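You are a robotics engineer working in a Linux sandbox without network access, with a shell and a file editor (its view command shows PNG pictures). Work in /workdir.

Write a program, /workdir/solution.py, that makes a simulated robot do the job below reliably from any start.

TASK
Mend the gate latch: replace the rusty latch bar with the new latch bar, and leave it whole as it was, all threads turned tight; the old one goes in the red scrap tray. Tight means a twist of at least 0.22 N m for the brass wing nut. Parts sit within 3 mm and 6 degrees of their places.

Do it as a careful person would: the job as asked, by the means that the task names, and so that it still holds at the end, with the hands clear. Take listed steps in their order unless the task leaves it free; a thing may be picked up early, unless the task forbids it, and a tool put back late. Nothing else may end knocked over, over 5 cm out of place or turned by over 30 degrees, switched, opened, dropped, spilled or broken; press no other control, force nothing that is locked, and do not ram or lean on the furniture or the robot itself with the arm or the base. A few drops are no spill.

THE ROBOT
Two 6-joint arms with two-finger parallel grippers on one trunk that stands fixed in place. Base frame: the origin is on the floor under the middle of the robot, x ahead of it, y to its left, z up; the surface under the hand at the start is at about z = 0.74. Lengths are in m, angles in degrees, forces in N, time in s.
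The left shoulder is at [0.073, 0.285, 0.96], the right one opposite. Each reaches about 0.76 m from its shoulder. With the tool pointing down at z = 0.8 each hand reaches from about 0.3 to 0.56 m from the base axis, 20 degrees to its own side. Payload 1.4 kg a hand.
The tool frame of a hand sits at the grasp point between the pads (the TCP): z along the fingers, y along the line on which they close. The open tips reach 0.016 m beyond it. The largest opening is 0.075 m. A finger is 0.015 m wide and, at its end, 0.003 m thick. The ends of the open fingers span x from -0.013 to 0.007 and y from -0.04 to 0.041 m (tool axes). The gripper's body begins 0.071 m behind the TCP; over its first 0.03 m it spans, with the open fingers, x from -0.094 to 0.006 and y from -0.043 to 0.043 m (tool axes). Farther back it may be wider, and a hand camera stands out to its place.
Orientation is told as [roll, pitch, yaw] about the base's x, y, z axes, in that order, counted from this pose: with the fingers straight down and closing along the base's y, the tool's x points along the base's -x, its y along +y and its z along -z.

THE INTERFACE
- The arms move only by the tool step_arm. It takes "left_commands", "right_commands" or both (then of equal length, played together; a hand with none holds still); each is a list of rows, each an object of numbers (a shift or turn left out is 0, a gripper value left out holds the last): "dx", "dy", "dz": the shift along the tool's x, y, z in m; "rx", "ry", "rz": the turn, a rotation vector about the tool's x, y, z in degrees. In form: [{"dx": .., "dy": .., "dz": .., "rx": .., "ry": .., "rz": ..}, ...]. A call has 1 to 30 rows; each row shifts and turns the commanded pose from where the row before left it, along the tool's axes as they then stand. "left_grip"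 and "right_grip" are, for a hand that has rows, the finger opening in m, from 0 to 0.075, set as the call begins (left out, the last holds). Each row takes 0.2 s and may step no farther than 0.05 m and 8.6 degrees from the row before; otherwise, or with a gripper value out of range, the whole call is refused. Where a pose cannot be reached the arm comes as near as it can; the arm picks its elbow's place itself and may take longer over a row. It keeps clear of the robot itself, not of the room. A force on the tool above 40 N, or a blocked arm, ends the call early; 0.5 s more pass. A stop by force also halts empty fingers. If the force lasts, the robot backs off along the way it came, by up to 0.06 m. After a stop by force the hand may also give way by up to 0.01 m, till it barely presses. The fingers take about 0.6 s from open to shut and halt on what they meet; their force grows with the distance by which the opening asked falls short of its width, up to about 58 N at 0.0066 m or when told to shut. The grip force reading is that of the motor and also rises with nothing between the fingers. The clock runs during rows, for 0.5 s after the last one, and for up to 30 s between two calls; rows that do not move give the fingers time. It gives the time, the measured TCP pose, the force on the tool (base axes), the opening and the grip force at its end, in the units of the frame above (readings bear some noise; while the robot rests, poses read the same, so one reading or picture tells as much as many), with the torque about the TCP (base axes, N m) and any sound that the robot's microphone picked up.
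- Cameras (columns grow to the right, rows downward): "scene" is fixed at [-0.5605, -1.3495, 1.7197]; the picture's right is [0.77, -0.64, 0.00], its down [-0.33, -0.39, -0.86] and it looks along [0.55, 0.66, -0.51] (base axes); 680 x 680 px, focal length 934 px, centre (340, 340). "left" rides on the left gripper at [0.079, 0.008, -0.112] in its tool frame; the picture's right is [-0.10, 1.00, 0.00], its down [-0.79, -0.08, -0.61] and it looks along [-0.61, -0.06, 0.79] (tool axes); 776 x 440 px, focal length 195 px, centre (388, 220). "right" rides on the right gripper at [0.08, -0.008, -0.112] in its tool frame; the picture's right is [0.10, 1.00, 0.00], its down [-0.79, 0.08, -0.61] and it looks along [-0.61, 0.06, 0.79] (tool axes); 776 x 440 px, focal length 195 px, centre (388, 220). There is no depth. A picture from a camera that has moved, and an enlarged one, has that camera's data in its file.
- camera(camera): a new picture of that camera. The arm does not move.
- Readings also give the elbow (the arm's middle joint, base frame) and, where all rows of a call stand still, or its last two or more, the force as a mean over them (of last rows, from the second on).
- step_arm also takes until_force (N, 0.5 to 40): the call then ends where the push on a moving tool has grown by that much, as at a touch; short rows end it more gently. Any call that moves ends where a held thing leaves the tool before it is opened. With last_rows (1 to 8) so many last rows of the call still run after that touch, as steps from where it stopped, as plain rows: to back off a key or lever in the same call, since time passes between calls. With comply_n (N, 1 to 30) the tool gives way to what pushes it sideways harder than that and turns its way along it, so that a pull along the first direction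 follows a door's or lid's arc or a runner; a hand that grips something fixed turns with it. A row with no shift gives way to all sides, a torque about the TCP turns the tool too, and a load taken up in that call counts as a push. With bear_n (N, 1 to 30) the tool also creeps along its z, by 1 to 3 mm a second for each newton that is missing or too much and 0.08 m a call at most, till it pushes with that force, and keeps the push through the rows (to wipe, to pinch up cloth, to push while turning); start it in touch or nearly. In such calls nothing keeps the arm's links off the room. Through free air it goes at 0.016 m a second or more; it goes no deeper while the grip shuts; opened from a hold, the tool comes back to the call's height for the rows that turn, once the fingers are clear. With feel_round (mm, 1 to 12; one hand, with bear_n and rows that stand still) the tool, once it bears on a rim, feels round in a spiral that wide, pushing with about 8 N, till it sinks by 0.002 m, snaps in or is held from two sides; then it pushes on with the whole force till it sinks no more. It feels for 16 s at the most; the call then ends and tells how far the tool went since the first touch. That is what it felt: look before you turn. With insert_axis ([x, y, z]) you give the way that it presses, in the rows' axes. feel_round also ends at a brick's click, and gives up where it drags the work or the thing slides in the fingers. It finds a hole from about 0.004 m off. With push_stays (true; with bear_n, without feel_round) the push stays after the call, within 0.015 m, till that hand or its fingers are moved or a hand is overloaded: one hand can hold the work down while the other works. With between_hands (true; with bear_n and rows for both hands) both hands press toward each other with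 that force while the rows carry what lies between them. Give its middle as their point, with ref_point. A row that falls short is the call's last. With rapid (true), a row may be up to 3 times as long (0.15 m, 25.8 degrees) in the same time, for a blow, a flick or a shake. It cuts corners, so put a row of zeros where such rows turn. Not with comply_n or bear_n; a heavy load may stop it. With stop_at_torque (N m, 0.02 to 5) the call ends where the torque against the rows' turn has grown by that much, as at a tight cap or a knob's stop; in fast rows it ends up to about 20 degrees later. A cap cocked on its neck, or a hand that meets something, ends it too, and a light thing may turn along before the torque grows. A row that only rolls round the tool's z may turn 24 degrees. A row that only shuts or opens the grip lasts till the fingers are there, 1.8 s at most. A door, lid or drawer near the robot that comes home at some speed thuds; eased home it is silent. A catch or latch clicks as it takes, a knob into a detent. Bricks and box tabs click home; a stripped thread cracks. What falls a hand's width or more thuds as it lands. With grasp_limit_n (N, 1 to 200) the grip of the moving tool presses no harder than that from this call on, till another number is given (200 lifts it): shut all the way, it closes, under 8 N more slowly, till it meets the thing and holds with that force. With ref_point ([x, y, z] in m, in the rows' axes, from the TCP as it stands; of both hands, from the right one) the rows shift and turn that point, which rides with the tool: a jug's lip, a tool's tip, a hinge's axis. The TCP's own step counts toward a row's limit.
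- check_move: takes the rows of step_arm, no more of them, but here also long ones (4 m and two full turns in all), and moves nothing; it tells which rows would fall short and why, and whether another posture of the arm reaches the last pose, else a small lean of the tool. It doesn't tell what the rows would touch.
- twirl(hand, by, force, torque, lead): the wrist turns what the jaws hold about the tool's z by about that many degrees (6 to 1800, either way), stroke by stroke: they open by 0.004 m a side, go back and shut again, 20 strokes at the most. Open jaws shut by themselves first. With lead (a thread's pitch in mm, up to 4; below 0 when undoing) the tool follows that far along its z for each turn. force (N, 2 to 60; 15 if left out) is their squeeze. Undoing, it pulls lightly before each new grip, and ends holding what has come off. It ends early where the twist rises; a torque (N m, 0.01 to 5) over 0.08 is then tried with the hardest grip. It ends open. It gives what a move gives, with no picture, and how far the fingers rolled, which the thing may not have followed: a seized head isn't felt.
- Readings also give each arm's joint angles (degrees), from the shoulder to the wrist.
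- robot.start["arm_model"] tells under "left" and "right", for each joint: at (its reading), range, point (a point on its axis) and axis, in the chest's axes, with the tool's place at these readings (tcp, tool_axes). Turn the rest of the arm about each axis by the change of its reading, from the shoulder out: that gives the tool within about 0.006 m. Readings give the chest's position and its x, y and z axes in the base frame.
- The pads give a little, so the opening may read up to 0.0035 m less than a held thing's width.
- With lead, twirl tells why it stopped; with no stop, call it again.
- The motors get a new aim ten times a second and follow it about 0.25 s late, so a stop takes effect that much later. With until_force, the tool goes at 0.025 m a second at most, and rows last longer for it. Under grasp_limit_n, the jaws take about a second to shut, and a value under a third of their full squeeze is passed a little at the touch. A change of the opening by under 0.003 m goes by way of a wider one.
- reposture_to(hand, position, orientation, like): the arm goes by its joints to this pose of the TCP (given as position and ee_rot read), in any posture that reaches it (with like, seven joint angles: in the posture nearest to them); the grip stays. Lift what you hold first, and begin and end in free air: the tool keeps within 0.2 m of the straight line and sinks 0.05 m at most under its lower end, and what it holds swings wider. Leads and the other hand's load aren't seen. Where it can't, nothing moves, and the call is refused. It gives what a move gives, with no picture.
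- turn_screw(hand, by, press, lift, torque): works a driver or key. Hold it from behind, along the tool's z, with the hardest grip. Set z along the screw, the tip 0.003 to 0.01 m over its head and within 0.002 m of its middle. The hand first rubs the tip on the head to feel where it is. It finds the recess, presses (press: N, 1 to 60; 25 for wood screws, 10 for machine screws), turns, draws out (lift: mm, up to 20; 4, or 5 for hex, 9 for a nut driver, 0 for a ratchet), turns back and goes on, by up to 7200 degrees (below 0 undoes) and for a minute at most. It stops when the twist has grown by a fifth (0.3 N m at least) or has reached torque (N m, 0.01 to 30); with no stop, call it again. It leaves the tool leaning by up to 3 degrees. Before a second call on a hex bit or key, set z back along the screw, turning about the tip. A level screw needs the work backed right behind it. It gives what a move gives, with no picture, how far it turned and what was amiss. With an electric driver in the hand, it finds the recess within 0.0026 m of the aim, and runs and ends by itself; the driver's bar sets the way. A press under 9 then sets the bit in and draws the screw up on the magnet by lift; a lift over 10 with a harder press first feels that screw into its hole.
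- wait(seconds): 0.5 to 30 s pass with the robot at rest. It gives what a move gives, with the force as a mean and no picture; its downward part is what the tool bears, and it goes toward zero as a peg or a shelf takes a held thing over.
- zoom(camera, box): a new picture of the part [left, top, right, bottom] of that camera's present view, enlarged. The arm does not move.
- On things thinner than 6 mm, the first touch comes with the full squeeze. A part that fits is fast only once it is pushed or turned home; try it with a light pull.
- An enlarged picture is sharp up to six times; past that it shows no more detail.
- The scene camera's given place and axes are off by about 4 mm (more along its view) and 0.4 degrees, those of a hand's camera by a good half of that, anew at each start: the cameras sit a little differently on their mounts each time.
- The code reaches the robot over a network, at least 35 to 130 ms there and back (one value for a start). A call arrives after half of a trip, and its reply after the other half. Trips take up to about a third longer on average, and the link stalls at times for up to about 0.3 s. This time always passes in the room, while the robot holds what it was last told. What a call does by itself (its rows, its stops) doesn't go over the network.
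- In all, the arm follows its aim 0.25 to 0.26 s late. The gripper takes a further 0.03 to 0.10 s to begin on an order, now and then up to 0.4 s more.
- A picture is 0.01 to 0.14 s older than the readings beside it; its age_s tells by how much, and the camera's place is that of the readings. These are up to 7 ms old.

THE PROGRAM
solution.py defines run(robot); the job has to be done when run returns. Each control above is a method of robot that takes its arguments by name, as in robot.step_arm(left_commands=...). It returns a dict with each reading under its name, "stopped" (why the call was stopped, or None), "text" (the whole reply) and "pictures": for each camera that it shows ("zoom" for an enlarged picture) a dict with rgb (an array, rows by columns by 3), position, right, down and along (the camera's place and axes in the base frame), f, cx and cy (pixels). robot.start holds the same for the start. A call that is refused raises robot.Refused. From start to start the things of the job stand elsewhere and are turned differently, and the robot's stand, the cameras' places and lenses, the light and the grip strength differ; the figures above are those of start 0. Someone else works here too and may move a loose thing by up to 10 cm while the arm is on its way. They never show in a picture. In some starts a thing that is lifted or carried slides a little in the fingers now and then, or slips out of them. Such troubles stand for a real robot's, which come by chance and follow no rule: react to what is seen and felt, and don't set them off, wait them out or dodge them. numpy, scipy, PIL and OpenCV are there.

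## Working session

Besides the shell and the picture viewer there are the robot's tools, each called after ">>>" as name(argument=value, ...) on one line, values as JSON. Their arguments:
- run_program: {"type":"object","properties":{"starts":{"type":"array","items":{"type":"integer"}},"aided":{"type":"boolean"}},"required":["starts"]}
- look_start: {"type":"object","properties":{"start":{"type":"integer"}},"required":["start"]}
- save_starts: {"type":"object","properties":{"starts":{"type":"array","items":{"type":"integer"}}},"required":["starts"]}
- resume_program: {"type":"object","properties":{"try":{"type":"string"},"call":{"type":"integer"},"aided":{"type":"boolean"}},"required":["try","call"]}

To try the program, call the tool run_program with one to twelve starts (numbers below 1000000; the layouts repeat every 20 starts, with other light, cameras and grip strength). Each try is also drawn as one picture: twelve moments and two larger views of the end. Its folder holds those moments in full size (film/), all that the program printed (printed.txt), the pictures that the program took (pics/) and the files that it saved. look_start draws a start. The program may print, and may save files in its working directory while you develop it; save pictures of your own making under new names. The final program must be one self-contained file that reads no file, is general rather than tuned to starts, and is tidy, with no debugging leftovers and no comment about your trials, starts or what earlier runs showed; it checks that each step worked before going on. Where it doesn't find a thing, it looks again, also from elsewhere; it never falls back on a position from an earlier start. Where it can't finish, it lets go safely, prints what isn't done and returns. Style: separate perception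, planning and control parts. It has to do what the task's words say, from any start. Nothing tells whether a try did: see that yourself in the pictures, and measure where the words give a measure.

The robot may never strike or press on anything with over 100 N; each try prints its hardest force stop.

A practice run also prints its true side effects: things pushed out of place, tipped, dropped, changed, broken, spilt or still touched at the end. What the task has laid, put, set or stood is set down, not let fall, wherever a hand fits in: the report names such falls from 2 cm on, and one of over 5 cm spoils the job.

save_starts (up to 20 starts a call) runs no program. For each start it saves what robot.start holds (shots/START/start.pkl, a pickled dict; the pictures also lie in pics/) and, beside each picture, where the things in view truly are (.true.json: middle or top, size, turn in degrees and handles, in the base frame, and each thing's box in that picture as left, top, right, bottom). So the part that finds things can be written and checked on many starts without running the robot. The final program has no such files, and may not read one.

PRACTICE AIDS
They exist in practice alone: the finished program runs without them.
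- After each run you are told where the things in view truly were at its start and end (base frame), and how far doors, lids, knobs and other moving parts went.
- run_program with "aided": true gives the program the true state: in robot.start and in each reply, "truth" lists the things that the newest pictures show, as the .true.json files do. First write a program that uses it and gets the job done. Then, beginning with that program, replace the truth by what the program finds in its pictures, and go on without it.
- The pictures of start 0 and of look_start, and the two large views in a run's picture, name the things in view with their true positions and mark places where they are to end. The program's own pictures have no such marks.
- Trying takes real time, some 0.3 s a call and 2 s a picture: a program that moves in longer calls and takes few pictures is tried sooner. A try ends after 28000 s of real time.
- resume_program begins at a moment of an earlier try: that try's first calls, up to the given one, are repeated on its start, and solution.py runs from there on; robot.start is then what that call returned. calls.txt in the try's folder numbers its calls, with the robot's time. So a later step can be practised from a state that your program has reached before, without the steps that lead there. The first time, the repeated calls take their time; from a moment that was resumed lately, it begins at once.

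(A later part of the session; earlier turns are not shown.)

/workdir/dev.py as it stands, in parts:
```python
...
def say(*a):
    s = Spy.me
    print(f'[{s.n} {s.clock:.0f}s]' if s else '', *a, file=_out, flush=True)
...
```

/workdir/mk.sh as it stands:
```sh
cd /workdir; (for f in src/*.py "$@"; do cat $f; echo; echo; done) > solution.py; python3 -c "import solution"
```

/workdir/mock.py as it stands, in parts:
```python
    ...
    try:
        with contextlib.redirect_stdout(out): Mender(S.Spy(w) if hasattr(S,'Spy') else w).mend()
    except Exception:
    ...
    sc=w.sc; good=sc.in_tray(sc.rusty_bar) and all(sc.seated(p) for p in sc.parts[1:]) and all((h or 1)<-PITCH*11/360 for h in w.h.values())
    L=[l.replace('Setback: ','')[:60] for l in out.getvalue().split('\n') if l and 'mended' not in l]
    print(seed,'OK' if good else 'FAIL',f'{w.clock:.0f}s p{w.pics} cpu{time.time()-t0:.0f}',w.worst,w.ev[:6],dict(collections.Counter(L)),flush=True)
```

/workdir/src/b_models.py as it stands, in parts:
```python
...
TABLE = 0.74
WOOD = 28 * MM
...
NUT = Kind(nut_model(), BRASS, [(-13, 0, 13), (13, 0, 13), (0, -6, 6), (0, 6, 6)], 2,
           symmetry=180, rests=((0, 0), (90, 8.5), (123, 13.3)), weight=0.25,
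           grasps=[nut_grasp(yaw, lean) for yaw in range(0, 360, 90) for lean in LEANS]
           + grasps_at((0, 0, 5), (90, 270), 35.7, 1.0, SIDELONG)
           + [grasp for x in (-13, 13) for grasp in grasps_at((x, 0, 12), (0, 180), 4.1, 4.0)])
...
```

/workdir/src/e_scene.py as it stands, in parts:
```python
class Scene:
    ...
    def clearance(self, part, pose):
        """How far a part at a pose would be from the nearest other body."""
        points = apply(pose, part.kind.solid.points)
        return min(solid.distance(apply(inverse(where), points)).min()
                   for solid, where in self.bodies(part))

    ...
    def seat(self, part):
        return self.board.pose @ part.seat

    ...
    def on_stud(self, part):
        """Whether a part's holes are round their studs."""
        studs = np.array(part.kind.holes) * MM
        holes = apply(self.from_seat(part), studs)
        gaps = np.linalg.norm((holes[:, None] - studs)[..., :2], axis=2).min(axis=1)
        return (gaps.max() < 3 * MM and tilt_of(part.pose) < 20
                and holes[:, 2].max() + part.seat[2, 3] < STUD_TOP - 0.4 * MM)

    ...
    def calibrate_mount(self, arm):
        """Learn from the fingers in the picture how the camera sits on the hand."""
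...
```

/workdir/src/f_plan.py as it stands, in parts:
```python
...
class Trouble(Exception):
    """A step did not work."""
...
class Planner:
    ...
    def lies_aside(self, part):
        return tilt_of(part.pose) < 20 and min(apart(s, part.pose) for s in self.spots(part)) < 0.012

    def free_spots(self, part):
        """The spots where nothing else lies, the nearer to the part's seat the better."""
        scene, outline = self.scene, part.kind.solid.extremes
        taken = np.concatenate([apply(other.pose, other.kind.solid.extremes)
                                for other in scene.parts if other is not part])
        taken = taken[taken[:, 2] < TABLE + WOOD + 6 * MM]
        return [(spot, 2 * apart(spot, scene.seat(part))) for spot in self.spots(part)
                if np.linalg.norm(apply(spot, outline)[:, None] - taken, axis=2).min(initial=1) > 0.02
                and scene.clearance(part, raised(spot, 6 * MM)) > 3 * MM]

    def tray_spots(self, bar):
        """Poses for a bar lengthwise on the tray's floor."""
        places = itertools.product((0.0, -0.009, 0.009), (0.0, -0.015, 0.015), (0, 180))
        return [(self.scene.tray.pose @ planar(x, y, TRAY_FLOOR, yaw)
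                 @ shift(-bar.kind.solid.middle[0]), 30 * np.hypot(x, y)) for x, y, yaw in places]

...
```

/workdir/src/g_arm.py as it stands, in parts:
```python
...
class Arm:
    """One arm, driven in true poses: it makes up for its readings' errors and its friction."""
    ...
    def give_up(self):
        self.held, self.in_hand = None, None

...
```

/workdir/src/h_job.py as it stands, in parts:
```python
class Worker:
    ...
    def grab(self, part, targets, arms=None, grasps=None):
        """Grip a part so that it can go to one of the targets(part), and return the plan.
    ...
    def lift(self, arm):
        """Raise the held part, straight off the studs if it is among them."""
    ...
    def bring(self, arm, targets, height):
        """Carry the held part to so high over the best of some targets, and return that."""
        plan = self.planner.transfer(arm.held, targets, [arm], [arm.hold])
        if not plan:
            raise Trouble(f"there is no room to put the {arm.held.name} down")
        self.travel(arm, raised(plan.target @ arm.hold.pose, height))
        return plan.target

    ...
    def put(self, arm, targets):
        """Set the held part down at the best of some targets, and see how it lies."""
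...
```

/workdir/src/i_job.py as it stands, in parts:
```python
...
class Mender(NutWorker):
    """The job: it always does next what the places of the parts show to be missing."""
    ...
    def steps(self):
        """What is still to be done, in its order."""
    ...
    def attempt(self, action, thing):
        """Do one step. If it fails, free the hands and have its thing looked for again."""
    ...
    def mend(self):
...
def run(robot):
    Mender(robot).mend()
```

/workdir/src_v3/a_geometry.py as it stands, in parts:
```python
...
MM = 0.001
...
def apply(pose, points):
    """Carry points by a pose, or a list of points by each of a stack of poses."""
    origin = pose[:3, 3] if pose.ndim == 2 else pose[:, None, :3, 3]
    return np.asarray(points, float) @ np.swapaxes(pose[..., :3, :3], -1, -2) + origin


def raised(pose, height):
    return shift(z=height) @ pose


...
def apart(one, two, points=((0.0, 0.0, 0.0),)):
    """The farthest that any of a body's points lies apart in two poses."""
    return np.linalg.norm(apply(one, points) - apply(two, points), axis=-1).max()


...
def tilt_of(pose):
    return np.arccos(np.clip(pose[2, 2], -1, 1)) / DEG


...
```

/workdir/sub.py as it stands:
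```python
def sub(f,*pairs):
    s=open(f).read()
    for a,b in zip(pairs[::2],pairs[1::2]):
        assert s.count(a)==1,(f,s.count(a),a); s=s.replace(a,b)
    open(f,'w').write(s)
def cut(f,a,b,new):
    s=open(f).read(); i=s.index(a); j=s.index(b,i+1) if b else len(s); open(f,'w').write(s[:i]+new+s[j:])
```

```bash
cd /workdir && python3 - <<'EOF'
from sub import *
cut('src/f_plan.py','    def free_spots(self, part):','    def tray_spots','''    def free_spots(self, part):
        """The spots where nothing else lies: best near the part's seat, but not by the rosette's."""
        scene, outline, spots = self.scene, part.kind.solid.extremes, []
        taken = np.concatenate([apply(other.pose, other.kind.solid.extremes)
                                for other in scene.parts if other is not part])
        taken = taken[taken[:, 2] < TABLE + WOOD + 6 * MM]
        for spot in self.spots(part):
            gap = np.linalg.norm(apply(spot, outline)[:, None] - taken, axis=2).min(initial=1)
            if gap > 0.02 and scene.clearance(part, raised(spot, 6 * MM)) > 3 * MM:
                by_rosette = apart(spot, scene.seat(scene.rosette)) < 0.06
                spots.append((spot, 2 * apart(spot, scene.seat(part)) + by_rosette))
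        return spots

''')
EOF
cat > exp4.py <<'EOF'
_rng = np.random.default_rng(); _drop = []
_follow = Arm.follow
def _f(a, poses, grip=None):
    if a.held and _drop and len(poses) > 6:
        _drop.clear(); k = int(_rng.integers(3, len(poses) - 2)); name = a.held.name
        _follow(a, poses[:k]); a.give_up()
        with contextlib.suppress(Trouble): _follow(a, poses[k:k + 2], a.opening + .012)
        say('DROPPED', name); raise Trouble('drop')
    _follow(a, poses, grip)
Arm.follow = _f
def settle_part(m, part):
    sc = m.scene; seq = []
    for _ in range(9):
        if sc.board in m.lost: step = m.find, sc.board
        elif part in m.lost: step = m.find, part
        elif tilt_of(part.pose) > 45: step = m.set_upright, part
        elif part.kind is NUT and sc.on_stud(part): step = m.unscrew, part
        elif not m.planner.lies_aside(part): step = m.lay_aside, part
        else: return ''.join(seq) + '=OK'
        m.attempt(*step); seq.append(step[0].__name__[0] + (f'{tilt_of(part.pose):.0f}' if part not in m.lost else '!'))
        if seq[-2:] == ['f!', 'f!']: break
    return ''.join(seq) + '=BAD'
def go(m):
    global _rng
    sc = m.scene; _rng = np.random.default_rng(int(abs(m.arms['left'].read_pose[:3, 3].sum()) * 1e5)); res = []
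    import io
    with contextlib.redirect_stdout(io.StringIO()):
        for a in m.arms.values(): sc.calibrate_mount(a)
        nut = sc.nuts[0]
        for _ in range(12):
            m.attempt(*next(m.steps()))
            if nut not in m.lost and m.surveyed and m.planner.lies_aside(nut): break
        for part, n in ((nut, 5), (sc.new_bar, 2)):
            for i in range(n):
                def carry(part):
                    tg = [(raised(sc.seat(part if part is not nut else sc.nuts[1 + i % 2]), .04), 0.)]
                    arm = m.grab(part, lambda _: tg).arm; m.lift(arm); _drop.append(1); m.bring(arm, [(raised(tg[0][0], -.0), 0.)], 0)
                    raise Trouble('no drop')
                if part is nut:
                    def carry(part):
                        def far(_):
                            s = [x for x in m.planner.free_spots(part) if apart(x[0], part.pose) > .08]
                            return [(x[0], 0.) for x in s]
                        arm = m.grab(part, far).arm; tg = far(part); m.lift(arm); _drop.append(1); m.put(arm, tg)
                m.attempt(carry, part); _drop.clear()
                res.append(settle_part(m, part)); say('RESULT', res[-1])
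                if 'BAD' in res[-1]: break
            res.append('|')
    print(*res)
EOF
sh mk.sh dev.py exp4.py; TO=200 python3 mock.py 0 5
```

```text
0 OK 1134s p175 cpu11 (0.85, 8) [] {}
5 OK 1231s p200 cpu16 (0.72, 580) [] {}
```

```bash
cd /workdir && python3 - <<'EOF'
from sub import *
sub('mock.py',"Mender(S.Spy(w) if hasattr(S,'Spy') else w).mend()","S.run(w)","[:60] for l","[:200] for l","and 'mended' not in l]","and 'mended' not in l and 'calls' not in l]")
EOF
TO=200 python3 mock.py 0 5
```

```text
0 FAIL 427s p85 cpu17 (0.1, 356) ['fall pivot wing nut 50', 'fall pivot wing nut 72', 'fall pivot wing nut 50', 'fall pivot wing nut 50', 'fall pivot wing nut 50', 'fall new bar 112'] {'f90s0=OK f90s0=OK f0=OK f123s90s0=OK f90s0=OK | f95s!f95s!f95s!f95s!f95=BAD |': 1}
5 FAIL 318s p59 cpu12 (0.85, 240) ['fall pivot wing nut 72', 'fall new bar 112', 'fall new bar 72'] {'f90s!f90s!f90s!f90s!f90=BAD | f95s0=OK f95s!f93s0=OK |': 1}
```

```bash
cd /workdir && sed -i 's/int(_rng.integers(3, len(poses) - 2))/int(_rng.integers(3, len(poses) - 2 if a.held.kind is NUT else 7))/' exp4.py && sh mk.sh dev.py exp4.py; TO=200 python3 mock.py 1
```

```text
1 FAIL 463s p92 cpu13 (0.75, 285) ['fall pivot wing nut 72', 'fall pivot wing nut 72', 'fall pivot wing nut 72', 'fall pivot wing nut 50', 'fall pivot wing nut 50', 'fall new bar 84'] {'f0l0=OK f0l0=OK f123s90s0=OK f0l0=OK f0l0=OK | f0=OK f95s0=OK |': 1}
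```

>>> run_program(starts=[1,2,3,5,6,7,8,14], aided=true)

```text
start 1: the program ran to its end; ended at 429 s after 256 calls; force stops 0; side effects: none; picture: runs/014_start1/film.png
truly, at the start (base frame, m): latch board middle [0.347, -0.125, 0.772], turned -112.0 degrees; new latch bar middle [0.427, -0.416, 0.758], turned 2.0 degrees; iron rosette middle [0.395, -0.01, 0.789], turned -112.0 degrees; guide strap middle [0.327, -0.176, 0.79], turned -22.0 degrees; brass wing nut middle [0.395, -0.01, 0.803], turned -112.0 degrees; brass wing nut middle [0.295, -0.163, 0.805], turned -112.0 degrees; brass wing nut middle [0.358, -0.189, 0.805], turned -112.0 degrees; rusty latch bar middle [0.351, -0.116, 0.795], turned -112.0 degrees; red scrap tray top [0.39, 0.165, 0.744], turned -90.0 degrees; gate latch leaflet middle [0.574, -0.117, 0.888], turned -89.0 degrees; red scrap tray middle [0.39, 0.165, 0.755], turned -90.0 degrees; beeswax candle middle [0.285, 0.414, 0.783], turned -90.0 degrees; beeswax candle middle [0.285, 0.462, 0.783], turned -90.0 degrees
truly, at the end (base frame, m): latch board middle [0.348, -0.125, 0.772], turned -112.0 degrees; new latch bar middle [0.421, -0.413, 0.758], turned 2.0 degrees; iron rosette middle [0.395, -0.01, 0.789], turned -112.0 degrees; guide strap middle [0.327, -0.176, 0.79], turned -22.0 degrees; brass wing nut middle [0.403, -0.079, 0.776], turned 154.0 degrees; brass wing nut middle [0.295, -0.163, 0.805], turned -112.0 degrees; brass wing nut middle [0.358, -0.189, 0.805], turned -112.0 degrees; rusty latch bar middle [0.351, -0.116, 0.795], turned -112.0 degrees; red scrap tray top [0.39, 0.165, 0.744], turned -90.0 degrees; red scrap tray middle [0.39, 0.165, 0.755], turned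 -90.0 degrees; gate latch leaflet middle [0.574, -0.117, 0.888], turned -89.0 degrees
f3l2=OK f92s!f90s!f90s!f90s!f91=BAD | f1=OK f1=OK |
[236] !!heard: thud
calls 256 pics 81 clock 428.6 cpu 116

start 2: the program ran to its end; ended at 430 s after 247 calls; force stops 0; side effects: none; picture: runs/014_start2/film.png
truly, at the start (base frame, m): latch board middle [0.337, -0.157, 0.772], turned -87.0 degrees; new latch bar middle [0.318, -0.444, 0.758], turned -6.0 degrees; iron rosette middle [0.331, -0.032, 0.789], turned -87.0 degrees; guide strap middle [0.34, -0.212, 0.79], turned 3.0 degrees; brass wing nut middle [0.331, -0.032, 0.803], turned -87.0 degrees; brass wing nut middle [0.306, -0.213, 0.805], turned -87.0 degrees; brass wing nut middle [0.374, -0.21, 0.805], turned -87.0 degrees; rusty latch bar middle [0.337, -0.147, 0.795], turned -87.0 degrees; red scrap tray top [0.34, 0.115, 0.744], turned -90.0 degrees; red scrap tray middle [0.34, 0.115, 0.755], turned -90.0 degrees; gate latch leaflet middle [0.498, -0.186, 0.888], turned -93.0 degrees; beeswax candle middle [0.235, 0.364, 0.783], turned -90.0 degrees; beeswax candle middle [0.235, 0.412, 0.783], turned -90.0 degrees; beeswax candle middle [0.235, 0.46, 0.783], turned -90.0 degrees
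truly, at the end (base frame, m): latch board middle [0.337, -0.157, 0.772], turned -87.0 degrees; new latch bar middle [0.314, -0.442, 0.758], turned -6.0 degrees; iron rosette middle [0.331, -0.032, 0.789], turned -87.0 degrees; guide strap middle [0.34, -0.212, 0.79], turned 3.0 degrees; brass wing nut middle [0.299, -0.117, 0.776], turned 32.0 degrees; brass wing nut middle [0.306, -0.213, 0.805], turned -87.0 degrees; brass wing nut middle [0.374, -0.21, 0.805], turned -87.0 degrees; rusty latch bar middle [0.337, -0.147, 0.795], turned -87.0 degrees; red scrap tray top [0.34, 0.115, 0.744], turned -90.0 degrees; beeswax candle middle [0.235, 0.364, 0.783], turned -90.0 degrees; beeswax candle middle [0.235, 0.412, 0.783], turned -90.0 degrees; beeswax candle middle [0.235, 0.46, 0.783], turned -90.0 degrees; beeswax candle middle [0.235, 0.508, 0.783], turned -90.0 degrees; beeswax candle middle [0.235, 0.556, 0.783], turned -90.0 degrees; red scrap tray middle [0.34, 0.115, 0.755], turned -90.0 degrees; gate latch leaflet middle [0.498, -0.186, 0.888], turned -93.0 degrees
f2l0=OK f88s!f90s!f90s!f89s!f90=BAD | f1=OK f1=OK |
[227] !!heard: thud
calls 247 pics 83 clock 430.2 cpu 125

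start 3: the program ran to its end; ended at 407 s after 283 calls; force stops 0; side effects: none; picture: runs/014_start3/film.png
truly, at the start (base frame, m): latch board middle [0.385, -0.007, 0.772], turned -102.0 degrees; new latch bar middle [0.465, -0.319, 0.758], turned 13.0 degrees; iron rosette middle [0.41, 0.115, 0.789], turned -102.0 degrees; guide strap middle [0.374, -0.061, 0.79], turned -12.0 degrees; brass wing nut middle [0.41, 0.115, 0.803], turned -102.0 degrees; brass wing nut middle [0.341, -0.054, 0.805], turned -102.0 degrees; brass wing nut middle [0.408, -0.068, 0.805], turned -102.0 degrees; rusty latch bar middle [0.387, 0.002, 0.795], turned -102.0 degrees; red scrap tray top [0.39, 0.265, 0.744], turned -90.0 degrees; red scrap tray middle [0.39, 0.265, 0.755], turned -90.0 degrees; gate latch leaflet middle [0.557, -0.047, 0.888], turned -90.0 degrees; beeswax candle middle [0.285, 0.514, 0.783], turned -90.0 degrees; bench light switch middle [0.604, -0.55, 1.151], turned to 12.0 degrees (shut -12.0, open 12.0); beeswax candle middle [0.285, 0.562, 0.783], turned -90.0 degrees
truly, at the end (base frame, m): latch board middle [0.385, -0.008, 0.772], turned -101.0 degrees; new latch bar middle [0.397, -0.271, 0.758], turned 60.0 degrees; iron rosette middle [0.41, 0.115, 0.789], turned -101.0 degrees; guide strap middle [0.374, -0.062, 0.79], turned -11.0 degrees; brass wing nut middle [0.49, 0.117, 0.748], turned 86.0 degrees; brass wing nut middle [0.341, -0.055, 0.805], turned -101.0 degrees; brass wing nut middle [0.407, -0.068, 0.805], turned -101.0 degrees; rusty latch bar middle [0.387, 0.002, 0.795], turned -101.0 degrees; red scrap tray top [0.39, 0.265, 0.744], turned -90.0 degrees; red scrap tray middle [0.39,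 0.265, 0.755], turned -90.0 degrees; beeswax candle middle [0.285, 0.514, 0.783], turned -90.0 degrees; gate latch leaflet middle [0.558, -0.047, 0.888], turned -90.0 degrees; beeswax candle middle [0.285, 0.562, 0.783], turned -90.0 degrees; brass spacer middle [0.155, 0.55, 0.757], turned -90.0 degrees; beeswax candle middle [0.285, 0.61, 0.783], turned -90.0 degrees; brass candle cup middle [0.078, 0.55, 0.757], turned -90.0 degrees
truly, parts that move: bench light switch turns from -12 (shut) to 12 (open) degrees: 12 at the start, 12 to 12 on the way, 12 at the end
f90s!f90s!f90s!f90s!f91=BAD | f0l0=OK f0=OK |

calls 283 pics 71 clock 406.8 cpu 71

start 5: the program ran to its end; ended at 364 s after 244 calls; force stops 0; side effects: none; picture: runs/014_start5/film.png
truly, at the start (base frame, m): latch board middle [0.265, -0.155, 0.772], turned -116.0 degrees; new latch bar middle [0.267, -0.396, 0.758], turned 5.0 degrees; iron rosette middle [0.32, -0.043, 0.789], turned -116.0 degrees; guide strap middle [0.241, -0.205, 0.79], turned -26.0 degrees; brass wing nut middle [0.32, -0.043, 0.803], turned -116.0 degrees; brass wing nut middle [0.21, -0.19, 0.805], turned -116.0 degrees; brass wing nut middle [0.271, -0.22, 0.805], turned -116.0 degrees; rusty latch bar middle [0.269, -0.147, 0.795], turned -116.0 degrees; red scrap tray top [0.29, 0.115, 0.744], turned -90.0 degrees; gate latch leaflet middle [0.474, -0.175, 0.888], turned -90.0 degrees; red scrap tray middle [0.29, 0.115, 0.755], turned -90.0 degrees; beeswax candle middle [0.185, 0.364, 0.783], turned -90.0 degrees; beeswax candle middle [0.185, 0.412, 0.783], turned -90.0 degrees
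truly, at the end (base frame, m): latch board middle [0.264, -0.156, 0.772], turned -116.0 degrees; new latch bar middle [0.305, -0.363, 0.758], turned 60.0 degrees; iron rosette middle [0.32, -0.044, 0.789], turned -116.0 degrees; guide strap middle [0.24, -0.205, 0.79], turned -26.0 degrees; brass wing nut middle [0.246, -0.072, 0.776], turned -86.0 degrees; brass wing nut middle [0.21, -0.19, 0.805], turned -116.0 degrees; brass wing nut middle [0.271, -0.22, 0.805], turned -116.0 degrees; rusty latch bar middle [0.269, -0.147, 0.795], turned -116.0 degrees; red scrap tray top [0.29, 0.115, 0.744], turned -90.0 degrees; beeswax candle middle [0.185, 0.364, 0.783], turned -90.0 degrees; beeswax candle middle [0.185, 0.412, 0.783], turned -90.0 degrees; beeswax candle middle [0.185, 0.46, 0.783], turned -90.0 degrees; gate latch leaflet middle [0.474, -0.175, 0.888], turned -90.0 degrees; beeswax candle middle [0.185, 0.508, 0.783], turned -90.0 degrees; red scrap tray middle [0.29, 0.115, 0.755], turned -90.0 degrees; brass candle cup middle [-0.09, 0.365, 0.757], turned -90.0 degrees
f122s89s!f90s!f91s90s90s!=BAD | f0l0=OK f0=OK |

calls 244 pics 65 clock 363.5 cpu 58

start 6: the program ran to its end; ended at 570 s after 350 calls; force stops 0; side effects: latch nut on the floor; picture: runs/014_start6/film.png
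truly, at the start (base frame, m): latch board middle [0.35, -0.102, 0.772], turned -88.0 degrees; new latch bar middle [0.411, -0.385, 0.758], turned -138.0 degrees; iron rosette middle [0.344, 0.023, 0.789], turned -88.0 degrees; guide strap middle [0.352, -0.157, 0.79], turned 2.0 degrees; brass wing nut middle [0.344, 0.023, 0.803], turned -88.0 degrees; brass wing nut middle [0.318, -0.158, 0.805], turned -88.0 degrees; brass wing nut middle [0.386, -0.155, 0.805], turned -88.0 degrees; rusty latch bar middle [0.349, -0.092, 0.795], turned -88.0 degrees; red scrap tray top [0.44, 0.165, 0.744], turned -90.0 degrees; red scrap tray middle [0.44, 0.165, 0.755], turned -90.0 degrees; gate latch leaflet middle [0.608, -0.131, 0.888], turned -85.0 degrees; beeswax candle middle [0.335, 0.414, 0.783], turned -90.0 degrees; beeswax candle middle [0.335, 0.462, 0.783], turned -90.0 degrees; brass spacer middle [0.205, 0.45, 0.757], turned -90.0 degrees; beeswax candle middle [0.335, 0.51, 0.783], turned -90.0 degrees
truly, at the end (base frame, m): latch board middle [0.35, -0.102, 0.772], turned -88.0 degrees; new latch bar middle [0.449, -0.336, 0.758], turned -90.0 degrees; iron rosette middle [0.344, 0.023, 0.789], turned -88.0 degrees; guide strap middle [0.352, -0.157, 0.79], turned 2.0 degrees; brass wing nut middle [0.318, -0.158, 0.805], turned -88.0 degrees; brass wing nut middle [0.386, -0.155, 0.805], turned -88.0 degrees; rusty latch bar middle [0.349, -0.092, 0.795], turned -88.0 degrees; red scrap tray top [0.44, 0.165, 0.744], turned -90.0 degrees; beeswax candle middle [0.335, 0.414, 0.783], turned -90.0 degrees; beeswax candle middle [0.335, 0.462, 0.783], turned -90.0 degrees; brass spacer middle [0.205, 0.45, 0.757], turned -90.0 degrees; gate latch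 leaflet middle [0.608, -0.131, 0.888], turned -85.0 degrees; beeswax candle middle [0.335, 0.51, 0.783], turned -90.0 degrees; iron ball middle [0.205, 0.535, 0.76], turned -90.0 degrees; beeswax candle middle [0.335, 0.558, 0.783], turned -90.0 degrees; red scrap tray middle [0.44, 0.165, 0.755], turned -90.0 degrees
f17l1=OK f1=OK f!f!=BAD | f0=OK f0l0=OK |
[174] !!heard: thud, thud
calls 350 pics 133 clock 569.5 cpu 164

start 7: the program ran to its end; ended at 433 s after 245 calls; force stops 0; side effects: none; picture: runs/014_start7/film.png
truly, at the start (base frame, m): latch board middle [0.393, -0.145, 0.772], turned -110.0 degrees; new latch bar middle [0.407, -0.476, 0.758], turned -20.0 degrees; iron rosette middle [0.437, -0.028, 0.789], turned -110.0 degrees; guide strap middle [0.374, -0.197, 0.79], turned -20.0 degrees; brass wing nut middle [0.437, -0.028, 0.803], turned -110.0 degrees; brass wing nut middle [0.342, -0.185, 0.805], turned -110.0 degrees; brass wing nut middle [0.406, -0.209, 0.805], turned -110.0 degrees; rusty latch bar middle [0.397, -0.136, 0.795], turned -110.0 degrees; red scrap tray top [0.44, 0.115, 0.744], turned -90.0 degrees; red scrap tray middle [0.44, 0.115, 0.755], turned -90.0 degrees; gate latch leaflet middle [0.609, -0.183, 0.888], turned -89.0 degrees; beeswax candle middle [0.335, 0.364, 0.783], turned -90.0 degrees; beeswax candle middle [0.335, 0.412, 0.783], turned -90.0 degrees; brass spacer middle [0.205, 0.4, 0.757], turned -90.0 degrees; beeswax candle middle [0.335, 0.46, 0.783], turned -90.0 degrees; brass candle cup middle [0.128, 0.4, 0.757], turned -90.0 degrees
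truly, at the end (base frame, m): latch board middle [0.394, -0.146, 0.772], turned -111.0 degrees; new latch bar middle [0.394, -0.375, 0.758], turned -120.0 degrees; iron rosette middle [0.437, -0.029, 0.789], turned -111.0 degrees; guide strap middle [0.374, -0.197, 0.79], turned -21.0 degrees; brass wing nut middle [0.467, -0.079, 0.776], turned -164.0 degrees; brass wing nut middle [0.342, -0.185, 0.805], turned -111.0 degrees; brass wing nut middle [0.406, -0.209, 0.805], turned -111.0 degrees; rusty latch bar middle [0.397, -0.136, 0.795], turned -110.0 degrees; red scrap tray top [0.44, 0.115, 0.744], turned -90.0 degrees; beeswax candle middle [0.335, 0.364, 0.783], turned -90.0 degrees; beeswax candle middle [0.335, 0.412, 0.783], turned -90.0 degrees; brass spacer middle [0.205, 0.4, 0.757], turned -90.0 degrees; beeswax candle middle [0.335, 0.46, 0.783], turned -90.0 degrees; brass candle cup middle [0.128, 0.4, 0.757], turned -90.0 degrees; beeswax candle middle [0.335, 0.508, 0.783], turned -90.0 degrees; gate latch leaflet middle [0.609, -0.183, 0.888], turned -89.0 degrees
f95s!f89s!f89s!f88s!f89=BAD | f0l0=OK f0=OK |
[240] !!heard: thud
calls 245 pics 81 clock 432.9 cpu 120

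start 8: the program ran to its end; ended at 419 s after 304 calls; force stops 0; side effects: none; picture: runs/014_start8/film.png
truly, at the start (base frame, m): latch board middle [0.293, -0.28, 0.772], turned -90.0 degrees; new latch bar middle [0.443, -0.534, 0.758], turned 170.0 degrees; iron rosette middle [0.293, -0.155, 0.789], turned -90.0 degrees; guide strap middle [0.293, -0.335, 0.79], turned 0.0 degrees; brass wing nut middle [0.293, -0.155, 0.803], turned -90.0 degrees; brass wing nut middle [0.259, -0.335, 0.805], turned -90.0 degrees; brass wing nut middle [0.327, -0.335, 0.805], turned -90.0 degrees; rusty latch bar middle [0.293, -0.27, 0.795], turned -90.0 degrees; red scrap tray top [0.34, 0.065, 0.744], turned -90.0 degrees; red scrap tray middle [0.34, 0.065, 0.755], turned -90.0 degrees; gate latch leaflet middle [0.52, -0.269, 0.888], turned -89.0 degrees; beeswax candle middle [0.235, 0.314, 0.783], turned -90.0 degrees
truly, at the end (base frame, m): latch board middle [0.293, -0.28, 0.772], turned -90.0 degrees; new latch bar middle [0.345, -0.511, 0.758], turned -120.0 degrees; iron rosette middle [0.293, -0.155, 0.789], turned -90.0 degrees; guide strap middle [0.293, -0.335, 0.79], turned 0.0 degrees; brass wing nut middle [0.246, -0.205, 0.778], turned 89.0 degrees; brass wing nut middle [0.259, -0.335, 0.805], turned -90.0 degrees; brass wing nut middle [0.327, -0.335, 0.805], turned -90.0 degrees; rusty latch bar middle [0.293, -0.27, 0.795], turned -90.0 degrees; red scrap tray top [0.34, 0.065, 0.744], turned -90.0 degrees; beeswax candle middle [0.235, 0.314, 0.783], turned -90.0 degrees; beeswax candle middle [0.235, 0.362, 0.783], turned -90.0 degrees; beeswax candle middle [0.235, 0.41, 0.783], turned -90.0 degrees;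 beeswax candle middle [0.235, 0.458, 0.783], turned -90.0 degrees; beeswax candle middle [0.235, 0.506, 0.783], turned -90.0 degrees; gate latch leaflet middle [0.52, -0.269, 0.888], turned -89.0 degrees; red scrap tray middle [0.34, 0.065, 0.755], turned -90.0 degrees
truly, parts that move: bench light switch turns from -12 (shut) to 12 (open) degrees: 12 at the start, 12 to 12 on the way, 12 at the end
f2=OK f2l1=OK f1=OK f1l0=OK f1l1=OK | f0l0=OK f0=OK |

calls 304 pics 82 clock 419.2 cpu 70

start 14: the program ran to its end; ended at 416 s after 242 calls; force stops 0; side effects: none; picture: runs/014_start14/film.png
truly, at the start (base frame, m): latch board middle [0.383, -0.186, 0.772], turned -92.0 degrees; new latch bar middle [0.476, -0.507, 0.758], turned -12.0 degrees; iron rosette middle [0.387, -0.061, 0.789], turned -92.0 degrees; guide strap middle [0.381, -0.241, 0.79], turned -2.0 degrees; brass wing nut middle [0.387, -0.061, 0.803], turned -92.0 degrees; brass wing nut middle [0.347, -0.24, 0.805], turned -92.0 degrees; brass wing nut middle [0.415, -0.242, 0.805], turned -92.0 degrees; rusty latch bar middle [0.383, -0.176, 0.795], turned -92.0 degrees; red scrap tray top [0.39, 0.065, 0.744], turned -90.0 degrees; red scrap tray middle [0.39, 0.065, 0.755], turned -90.0 degrees; gate latch leaflet middle [0.543, -0.224, 0.888], turned -90.0 degrees; beeswax candle middle [0.285, 0.314, 0.783], turned -90.0 degrees; beeswax candle middle [0.285, 0.362, 0.783], turned -90.0 degrees; brass spacer middle [0.155, 0.35, 0.757], turned -90.0 degrees; beeswax candle middle [0.285, 0.41, 0.783], turned -90.0 degrees
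truly, at the end (base frame, m): latch board middle [0.383, -0.187, 0.772], turned -92.0 degrees; new latch bar middle [0.406, -0.479, 0.758], turned -62.0 degrees; iron rosette middle [0.386, -0.062, 0.789], turned -92.0 degrees; guide strap middle [0.381, -0.242, 0.79], turned -2.0 degrees; brass wing nut middle [0.338, -0.115, 0.776], turned 27.0 degrees; brass wing nut middle [0.347, -0.24, 0.805], turned -92.0 degrees; brass wing nut middle [0.415, -0.243, 0.805], turned -92.0 degrees; rusty latch bar middle [0.383, -0.177, 0.795], turned -92.0 degrees; red scrap tray top [0.39, 0.065, 0.744], turned -90.0 degrees; beeswax candle middle [0.285, 0.314, 0.783], turned -90.0 degrees; beeswax candle middle [0.285, 0.362, 0.783], turned -90.0 degrees; beeswax candle middle [0.285, 0.41, 0.783], turned -90.0 degrees; gate latch leaflet middle [0.543, -0.224, 0.888], turned -90.0 degrees; red scrap tray middle [0.39, 0.065, 0.755], turned -90.0 degrees; candlestick leaflet middle [0.479, 0.655, 0.873], turned -90.0 degrees
f89s!f89s!f92s!f80s!f93=BAD | f1l0=OK f0=OK |

calls 242 pics 80 clock 415.8 cpu 121
```

```bash
cd /workdir && wc -l src/*.py && ls runs | tail -20 && for n in 1 2 3 5 7 14; do echo == $n; grep -E "TROUBLE|transfer|RESULT" runs/014_start$n/trace.txt | cut -c1-220; done
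```

```text
   225 src/a_geometry.py
   273 src/b_models.py
   244 src/c_fit.py
   108 src/d_scene.py
   297 src/e_scene.py
   360 src/f_plan.py
   161 src/g_arm.py
   252 src/h_job.py
   338 src/i_job.py
  2258 total
012_start44
012_start45
012_start49
012_start50
012_start51
012_start52
012_start53
012_start56
012_start57
012_start58
013_start10
013_start52
014_start1
014_start14
014_start2
014_start3
014_start5
014_start6
014_start7
014_start8
== 1
[117 197s]   transfer right [  0.7  -0.2 116.2] [-0.6  0.5  8.3] c0.2
[125 208s]   transfer right [ 0.2 -0.7  7.9] [ 0. -0.  8.] c0.0
[133 216s]   transfer right [-0.   0.4  8.2] [0.  0.1 7.6] c0.0
[135 220s] TROUBLE drop
[140 224s]   transfer right [  0.8  10.4 -81.4] [0.  8.  7.9] c5.5
[149 236s]   transfer right [  1.1   7.5 -82.7] [0.3 8.5 8. ] c0.2
[157 248s] RESULT f3l2=OK
[157 248s]   transfer right [-0.6 -1.9  8.2] [  0.   -0.  -22.1] c0.6
[165 255s]   transfer right [-0.8 -2.8  7.7] [  0.   -0.9 -21.4] c0.0
[167 259s] TROUBLE drop
[179 280s]   transfer None
[179 280s]   transfer None
[179 280s]   transfer None
[179 280s] TROUBLE no arm has room to take the pivot wing nut
[191 308s]   transfer None
[191 308s]   transfer None
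[191 308s]   transfer None
[191 308s] TROUBLE no arm has room to take the pivot wing nut
[203 335s]   transfer None
[203 335s]   transfer None
[203 335s]   transfer None
[203 335s] TROUBLE no arm has room to take the pivot wing nut
[215 363s]   transfer None
[215 363s]   transfer None
[215 363s]   transfer None
[215 363s] TROUBLE no arm has room to take the pivot wing nut
[226 389s] RESULT f92s!f90s!f90s!f90s!f91=BAD
[226 389s]   transfer right [-1.2 -0.3 78.3] [  0.   -0.  -37.1] c0.6
[234 401s]   transfer right [ 1.1  0.3 77.6] [  0.1  -0.2 -37. ] c0.1
[236 404s] TROUBLE drop
[241 410s] RESULT f1=OK
[241 410s]   transfer right [-0.4  0.8 77.1] [  0.   -0.  -37.1] c0.6
[249 420s]   transfer right [ 1.1  0.4 77. ] [  0.1   0.1 -37.1] c0.1
[251 423s] TROUBLE drop
[256 429s] RESULT f1=OK
== 2
[101 183s]   transfer right [  0.3   0.1 120. ] [-0.5  0.3  2.9] c0.1
[108 194s]   transfer right [ 0.5 -0.5  2.6] [ 0.  -0.  62.6] c0.2
[115 200s]   transfer right [0.4 0.1 2.5] [ 0.6 -1.1 62. ] c0.2
[117 204s] TROUBLE drop
[122 209s]   transfer right [-0.4 -9.6  9.4] [  0.   -8.  -27.4] c0.4
[133 222s]   transfer right [ 0.  -8.1  8.8] [ -1.2  -8.4 -28. ] c0.3
[140 231s] RESULT f2l0=OK
[140 231s]   transfer right [  0.2  -0.1 -28.3] [ 0.  -0.  62.6] c0.3
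[147 238s]   transfer right [  0.3  -0.2 -28.4] [ 0.2 -0.5 62.4] c0.2
[149 242s] TROUBLE drop
[161 262s]   transfer right [ 17.8 -25.6 -65.8] [ 0.  31.  92.6] c6.0
[164 270s] TROUBLE the pivot wing nut is not where it was
[176 294s]   transfer None
[176 294s]   transfer None
[176 294s]   transfer None
[176 294s] TROUBLE no arm has room to take the pivot wing nut
[188 321s]   transfer right [  1.2  50.4 122.4] [ -0.  -25.    2.6] c12.4
[192 335s] TROUBLE the pivot wing nut is not between the fingers
[204 359s]   transfer None
[204 359s]   transfer None
[204 359s]   transfer None
[204 359s] TROUBLE no arm has room to take the pivot wing nut
[216 387s] RESULT f88s!f90s!f90s!f89s!f90=BAD
[216 387s]   transfer right [-0.4  0.6 69.4] [  0.   -0.  -12.4] c0.4
[225 403s]   transfer right [ 0.3  0.2 69.2] [ -0.1  -0.3 -12.4] c0.0
[227 406s] TROUBLE drop
[232 411s] RESULT f1=OK
[232 411s]   transfer right [-0.1 -0.8 68.9] [  0.   -0.  -12.4] c0.4
[240 422s]   transfer right [ 0.1  0.3 69. ] [  0.3  -0.3 -12.7] c0.0
[242 425s] TROUBLE drop
[247 430s] RESULT f1=OK
== 3
[178 254s]   transfer left [-0.1 -8.1 48. ] [ -0.6  -7.1 -11.3] c0.2
[185 264s]   transfer left [ -0.9  -0.2 -10.9] [ 0.  -0.  78.8] c0.9
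[194 272s]   transfer left [ -0.3  -0.5 -11.4] [ 0.2 -0.  78.4] c0.4
[196 278s] TROUBLE drop
[201 284s]   transfer None
[201 284s]   transfer None
[201 284s]   transfer None
[201 284s] TROUBLE no arm has room to take the pivot wing nut
[206 291s]   transfer None
[206 291s]   transfer None
[206 291s]   transfer None
[206 291s] TROUBLE no arm has room to take the pivot wing nut
[211 297s]   transfer None
[211 297s]   transfer None
[211 297s]   transfer None
[211 297s] TROUBLE no arm has room to take the pivot wing nut
[216 304s]   transfer None
[216 304s]   transfer None
[216 304s]   transfer None
[216 304s] TROUBLE no arm has room to take the pivot wing nut
[228 328s] RESULT f90s!f90s!f90s!f90s!f91=BAD
[228 328s]   transfer right [-0.3 -8.3 88.3] [  0.  -8. -26.] c1.3
[240 348s]   transfer right [ 0.3 -8.  88.2] [  0.1  -8.1 -25.6] c0.2
[242 351s] TROUBLE drop
[247 357s]   transfer right [ -0.1  -0.4 -62.3] [  0.  -0. -15.] c1.3
[258 372s]   transfer right [ -0.5   0.3 -62.5] [ -0.1   0.  -15.3] c1.1
[266 386s] RESULT f0l0=OK
[266 386s]   transfer right [ -0.2   0.1 105.3] [  0.  -0. -56.] c1.4
[276 397s]   transfer right [  0.8   0.4 105.6] [  0.2  -0.  -55.9] c0.2
[278 400s] TROUBLE drop
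[283 407s] RESULT f0=OK
== 5
[108 190s]   transfer right [  0.3  -8.  124.3] [-0.2 -7.9  3.3] c0.3
[115 202s]   transfer right [ 0.3 -8.1  3.8] [  0.   -8.  -26.1] c0.2
[124 210s]   transfer right [ 0.2 -8.2  4.1] [  0.5  -7.9 -25.5] c0.1
[126 214s] TROUBLE drop
[131 219s]   transfer right [ -0.4  -4.7 -25.6] [ 0.  27.  33.9] c17.5
[142 233s]   transfer right [ -4.1  -4.8 -27.9] [-1.1 24.2 35.6] c15.3
[151 244s]   transfer None
[151 244s]   transfer None
[151 244s]   transfer None
[151 244s] TROUBLE no arm has room to take the pivot wing nut
[156 253s]   transfer None
[156 253s]   transfer None
[156 253s]   transfer None
[156 253s] TROUBLE no arm has room to take the pivot wing nut
[161 261s]   transfer right [18.6  4.5 36.1] [0.  6.  3.8] c28.0
[172 274s]   transfer right [19.3  5.  36.3] [0.3 5.8 3.8] c14.2
[179 283s]   transfer right [-20.2   5.7   1.3] [0.  6.  3.8] c22.4
[189 293s]   transfer right [-20.    6.4   1.6] [-1.7  6.4  5.2] c14.2
[197 303s]   transfer None
[197 303s]   transfer None
[197 303s]   transfer None
[197 303s] TROUBLE no arm has room to take the pivot wing nut
[200 307s] RESULT f122s89s!f90s!f91s90s90s!=BAD
[200 307s]   transfer right [-0.3  0.9 80.1] [  0.   -0.  -41.1] c0.5
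[208 317s]   transfer right [ 0.3  0.4 80.1] [  0.2  -0.  -40.9] c0.1
[210 320s] TROUBLE drop
[215 326s]   transfer right [  0.2   0.4 -70.4] [  0.  -0. -15.] c1.2
[223 337s]   transfer right [ -0.3   0.1 -70.2] [ -0.3   0.2 -14.9] c0.9
[230 348s] RESULT f0l0=OK
[230 348s]   transfer right [ -0.1  -0.1 -44.6] [  0.   -0.  138.9] c1.3
[237 355s]   transfer right [ -0.   -0.  -44.8] [ -0.1   0.2 138.5] c1.1
[239 358s] TROUBLE drop
[244 364s] RESULT f0=OK
== 7
[115 204s]   transfer right [  0.5  -0.2 112.6] [0.  0.1 8.9] c0.2
[122 216s]   transfer right [ 0.  -8.1  9.8] [ 0.  -8.   9.5] c0.2
[129 222s]   transfer right [-0.2 -7.4 10. ] [ 0.9 -8.2  9.5] c0.1
[131 227s] TROUBLE drop
[146 255s]   transfer None
[146 255s]   transfer None
[146 255s]   transfer None
[146 255s] TROUBLE no arm has room to take the pivot wing nut
[158 282s]   transfer None
[158 282s]   transfer None
[158 282s]   transfer None
[158 282s] TROUBLE no arm has room to take the pivot wing nut
[170 309s]   transfer None
[170 309s]   transfer None
[170 309s]   transfer None
[170 309s] TROUBLE no arm has room to take the pivot wing nut
[182 337s]   transfer None
[182 337s]   transfer None
[182 337s]   transfer None
[182 337s] TROUBLE no arm has room to take the pivot wing nut
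[194 364s] RESULT f95s!f89s!f89s!f88s!f89=BAD
[194 364s]   transfer right [-0.4  0.  54.5] [  0.   -0.  -35.5] c0.3
[205 381s]   transfer right [ 0.6  0.2 55. ] [ -0.1  -0.1 -35.1] c0.1
[207 384s] TROUBLE drop
[212 390s]   transfer right [-0.3 -0.3 65.7] [  0.  -0. -30.] c0.8
[221 403s]   transfer right [ 1.   0.1 66. ] [  0.1  -0.1 -29.9] c0.6
[229 415s] RESULT f0l0=OK
[229 415s]   transfer right [ -0.1   0.3 -30. ] [  0.   -0.  -20.5] c0.1
[238 424s]   transfer right [  0.1   0.2 -29.7] [ -0.   -0.2 -20.2] c0.1
[240 428s] TROUBLE drop
[245 433s] RESULT f0=OK
== 14
[108 189s]   transfer right [  0.2  -0.  108.2] [  0.3  -0.4 -31.9] c0.9
[115 201s]   transfer right [ 0.1  0.1 58.1] [ 0. -0. 88.] c1.2
[123 209s]   transfer right [ 0.2 -1.5 56.8] [ 1.3  0.6 88. ] c0.5
[125 213s] TROUBLE drop
[137 234s]   transfer None
[137 234s]   transfer None
[137 234s]   transfer None
[137 234s] TROUBLE no arm has room to take the pivot wing nut
[149 260s]   transfer None
[149 260s]   transfer None
[149 260s]   transfer None
[149 260s] TROUBLE no arm has room to take the pivot wing nut
[161 285s]   transfer right [-11.7  23.5 113.6] [ -0. -38.  -2.] c20.9
[165 298s] TROUBLE the pivot wing nut is not between the fingers
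[177 320s]   transfer right [ -3.3  12.4 119. ] [ -0. -38.  -2.] c5.9
[180 331s] TROUBLE the pivot wing nut is not where it was
[192 353s] RESULT f89s!f89s!f92s!f80s!f93=BAD
[192 353s]   transfer right [  0.2 -16.2  62.6] [  0. -16. -17.] c1.0
[202 371s]   transfer right [  0.7 -15.8  62.6] [  0.1 -16.1 -16.7] c0.5
[204 374s] TROUBLE drop
[209 379s]   transfer right [ 0.3 -8.5 47.5] [ 0. -8.  0.] c1.2
[219 391s]   transfer right [ 0.3 -7.8 47.3] [-0.  -8.3 -0.2] c0.7
[226 401s] RESULT f1l0=OK
[226 401s]   transfer right [-0.2 -0.1 14.7] [  0.  -0. -17.] c0.1
[235 408s]   transfer right [-0.1  0.4 14.1] [  0.1  -0.  -17.3] c0.0
[237 411s] TROUBLE drop
[242 416s] RESULT f0=OK
```

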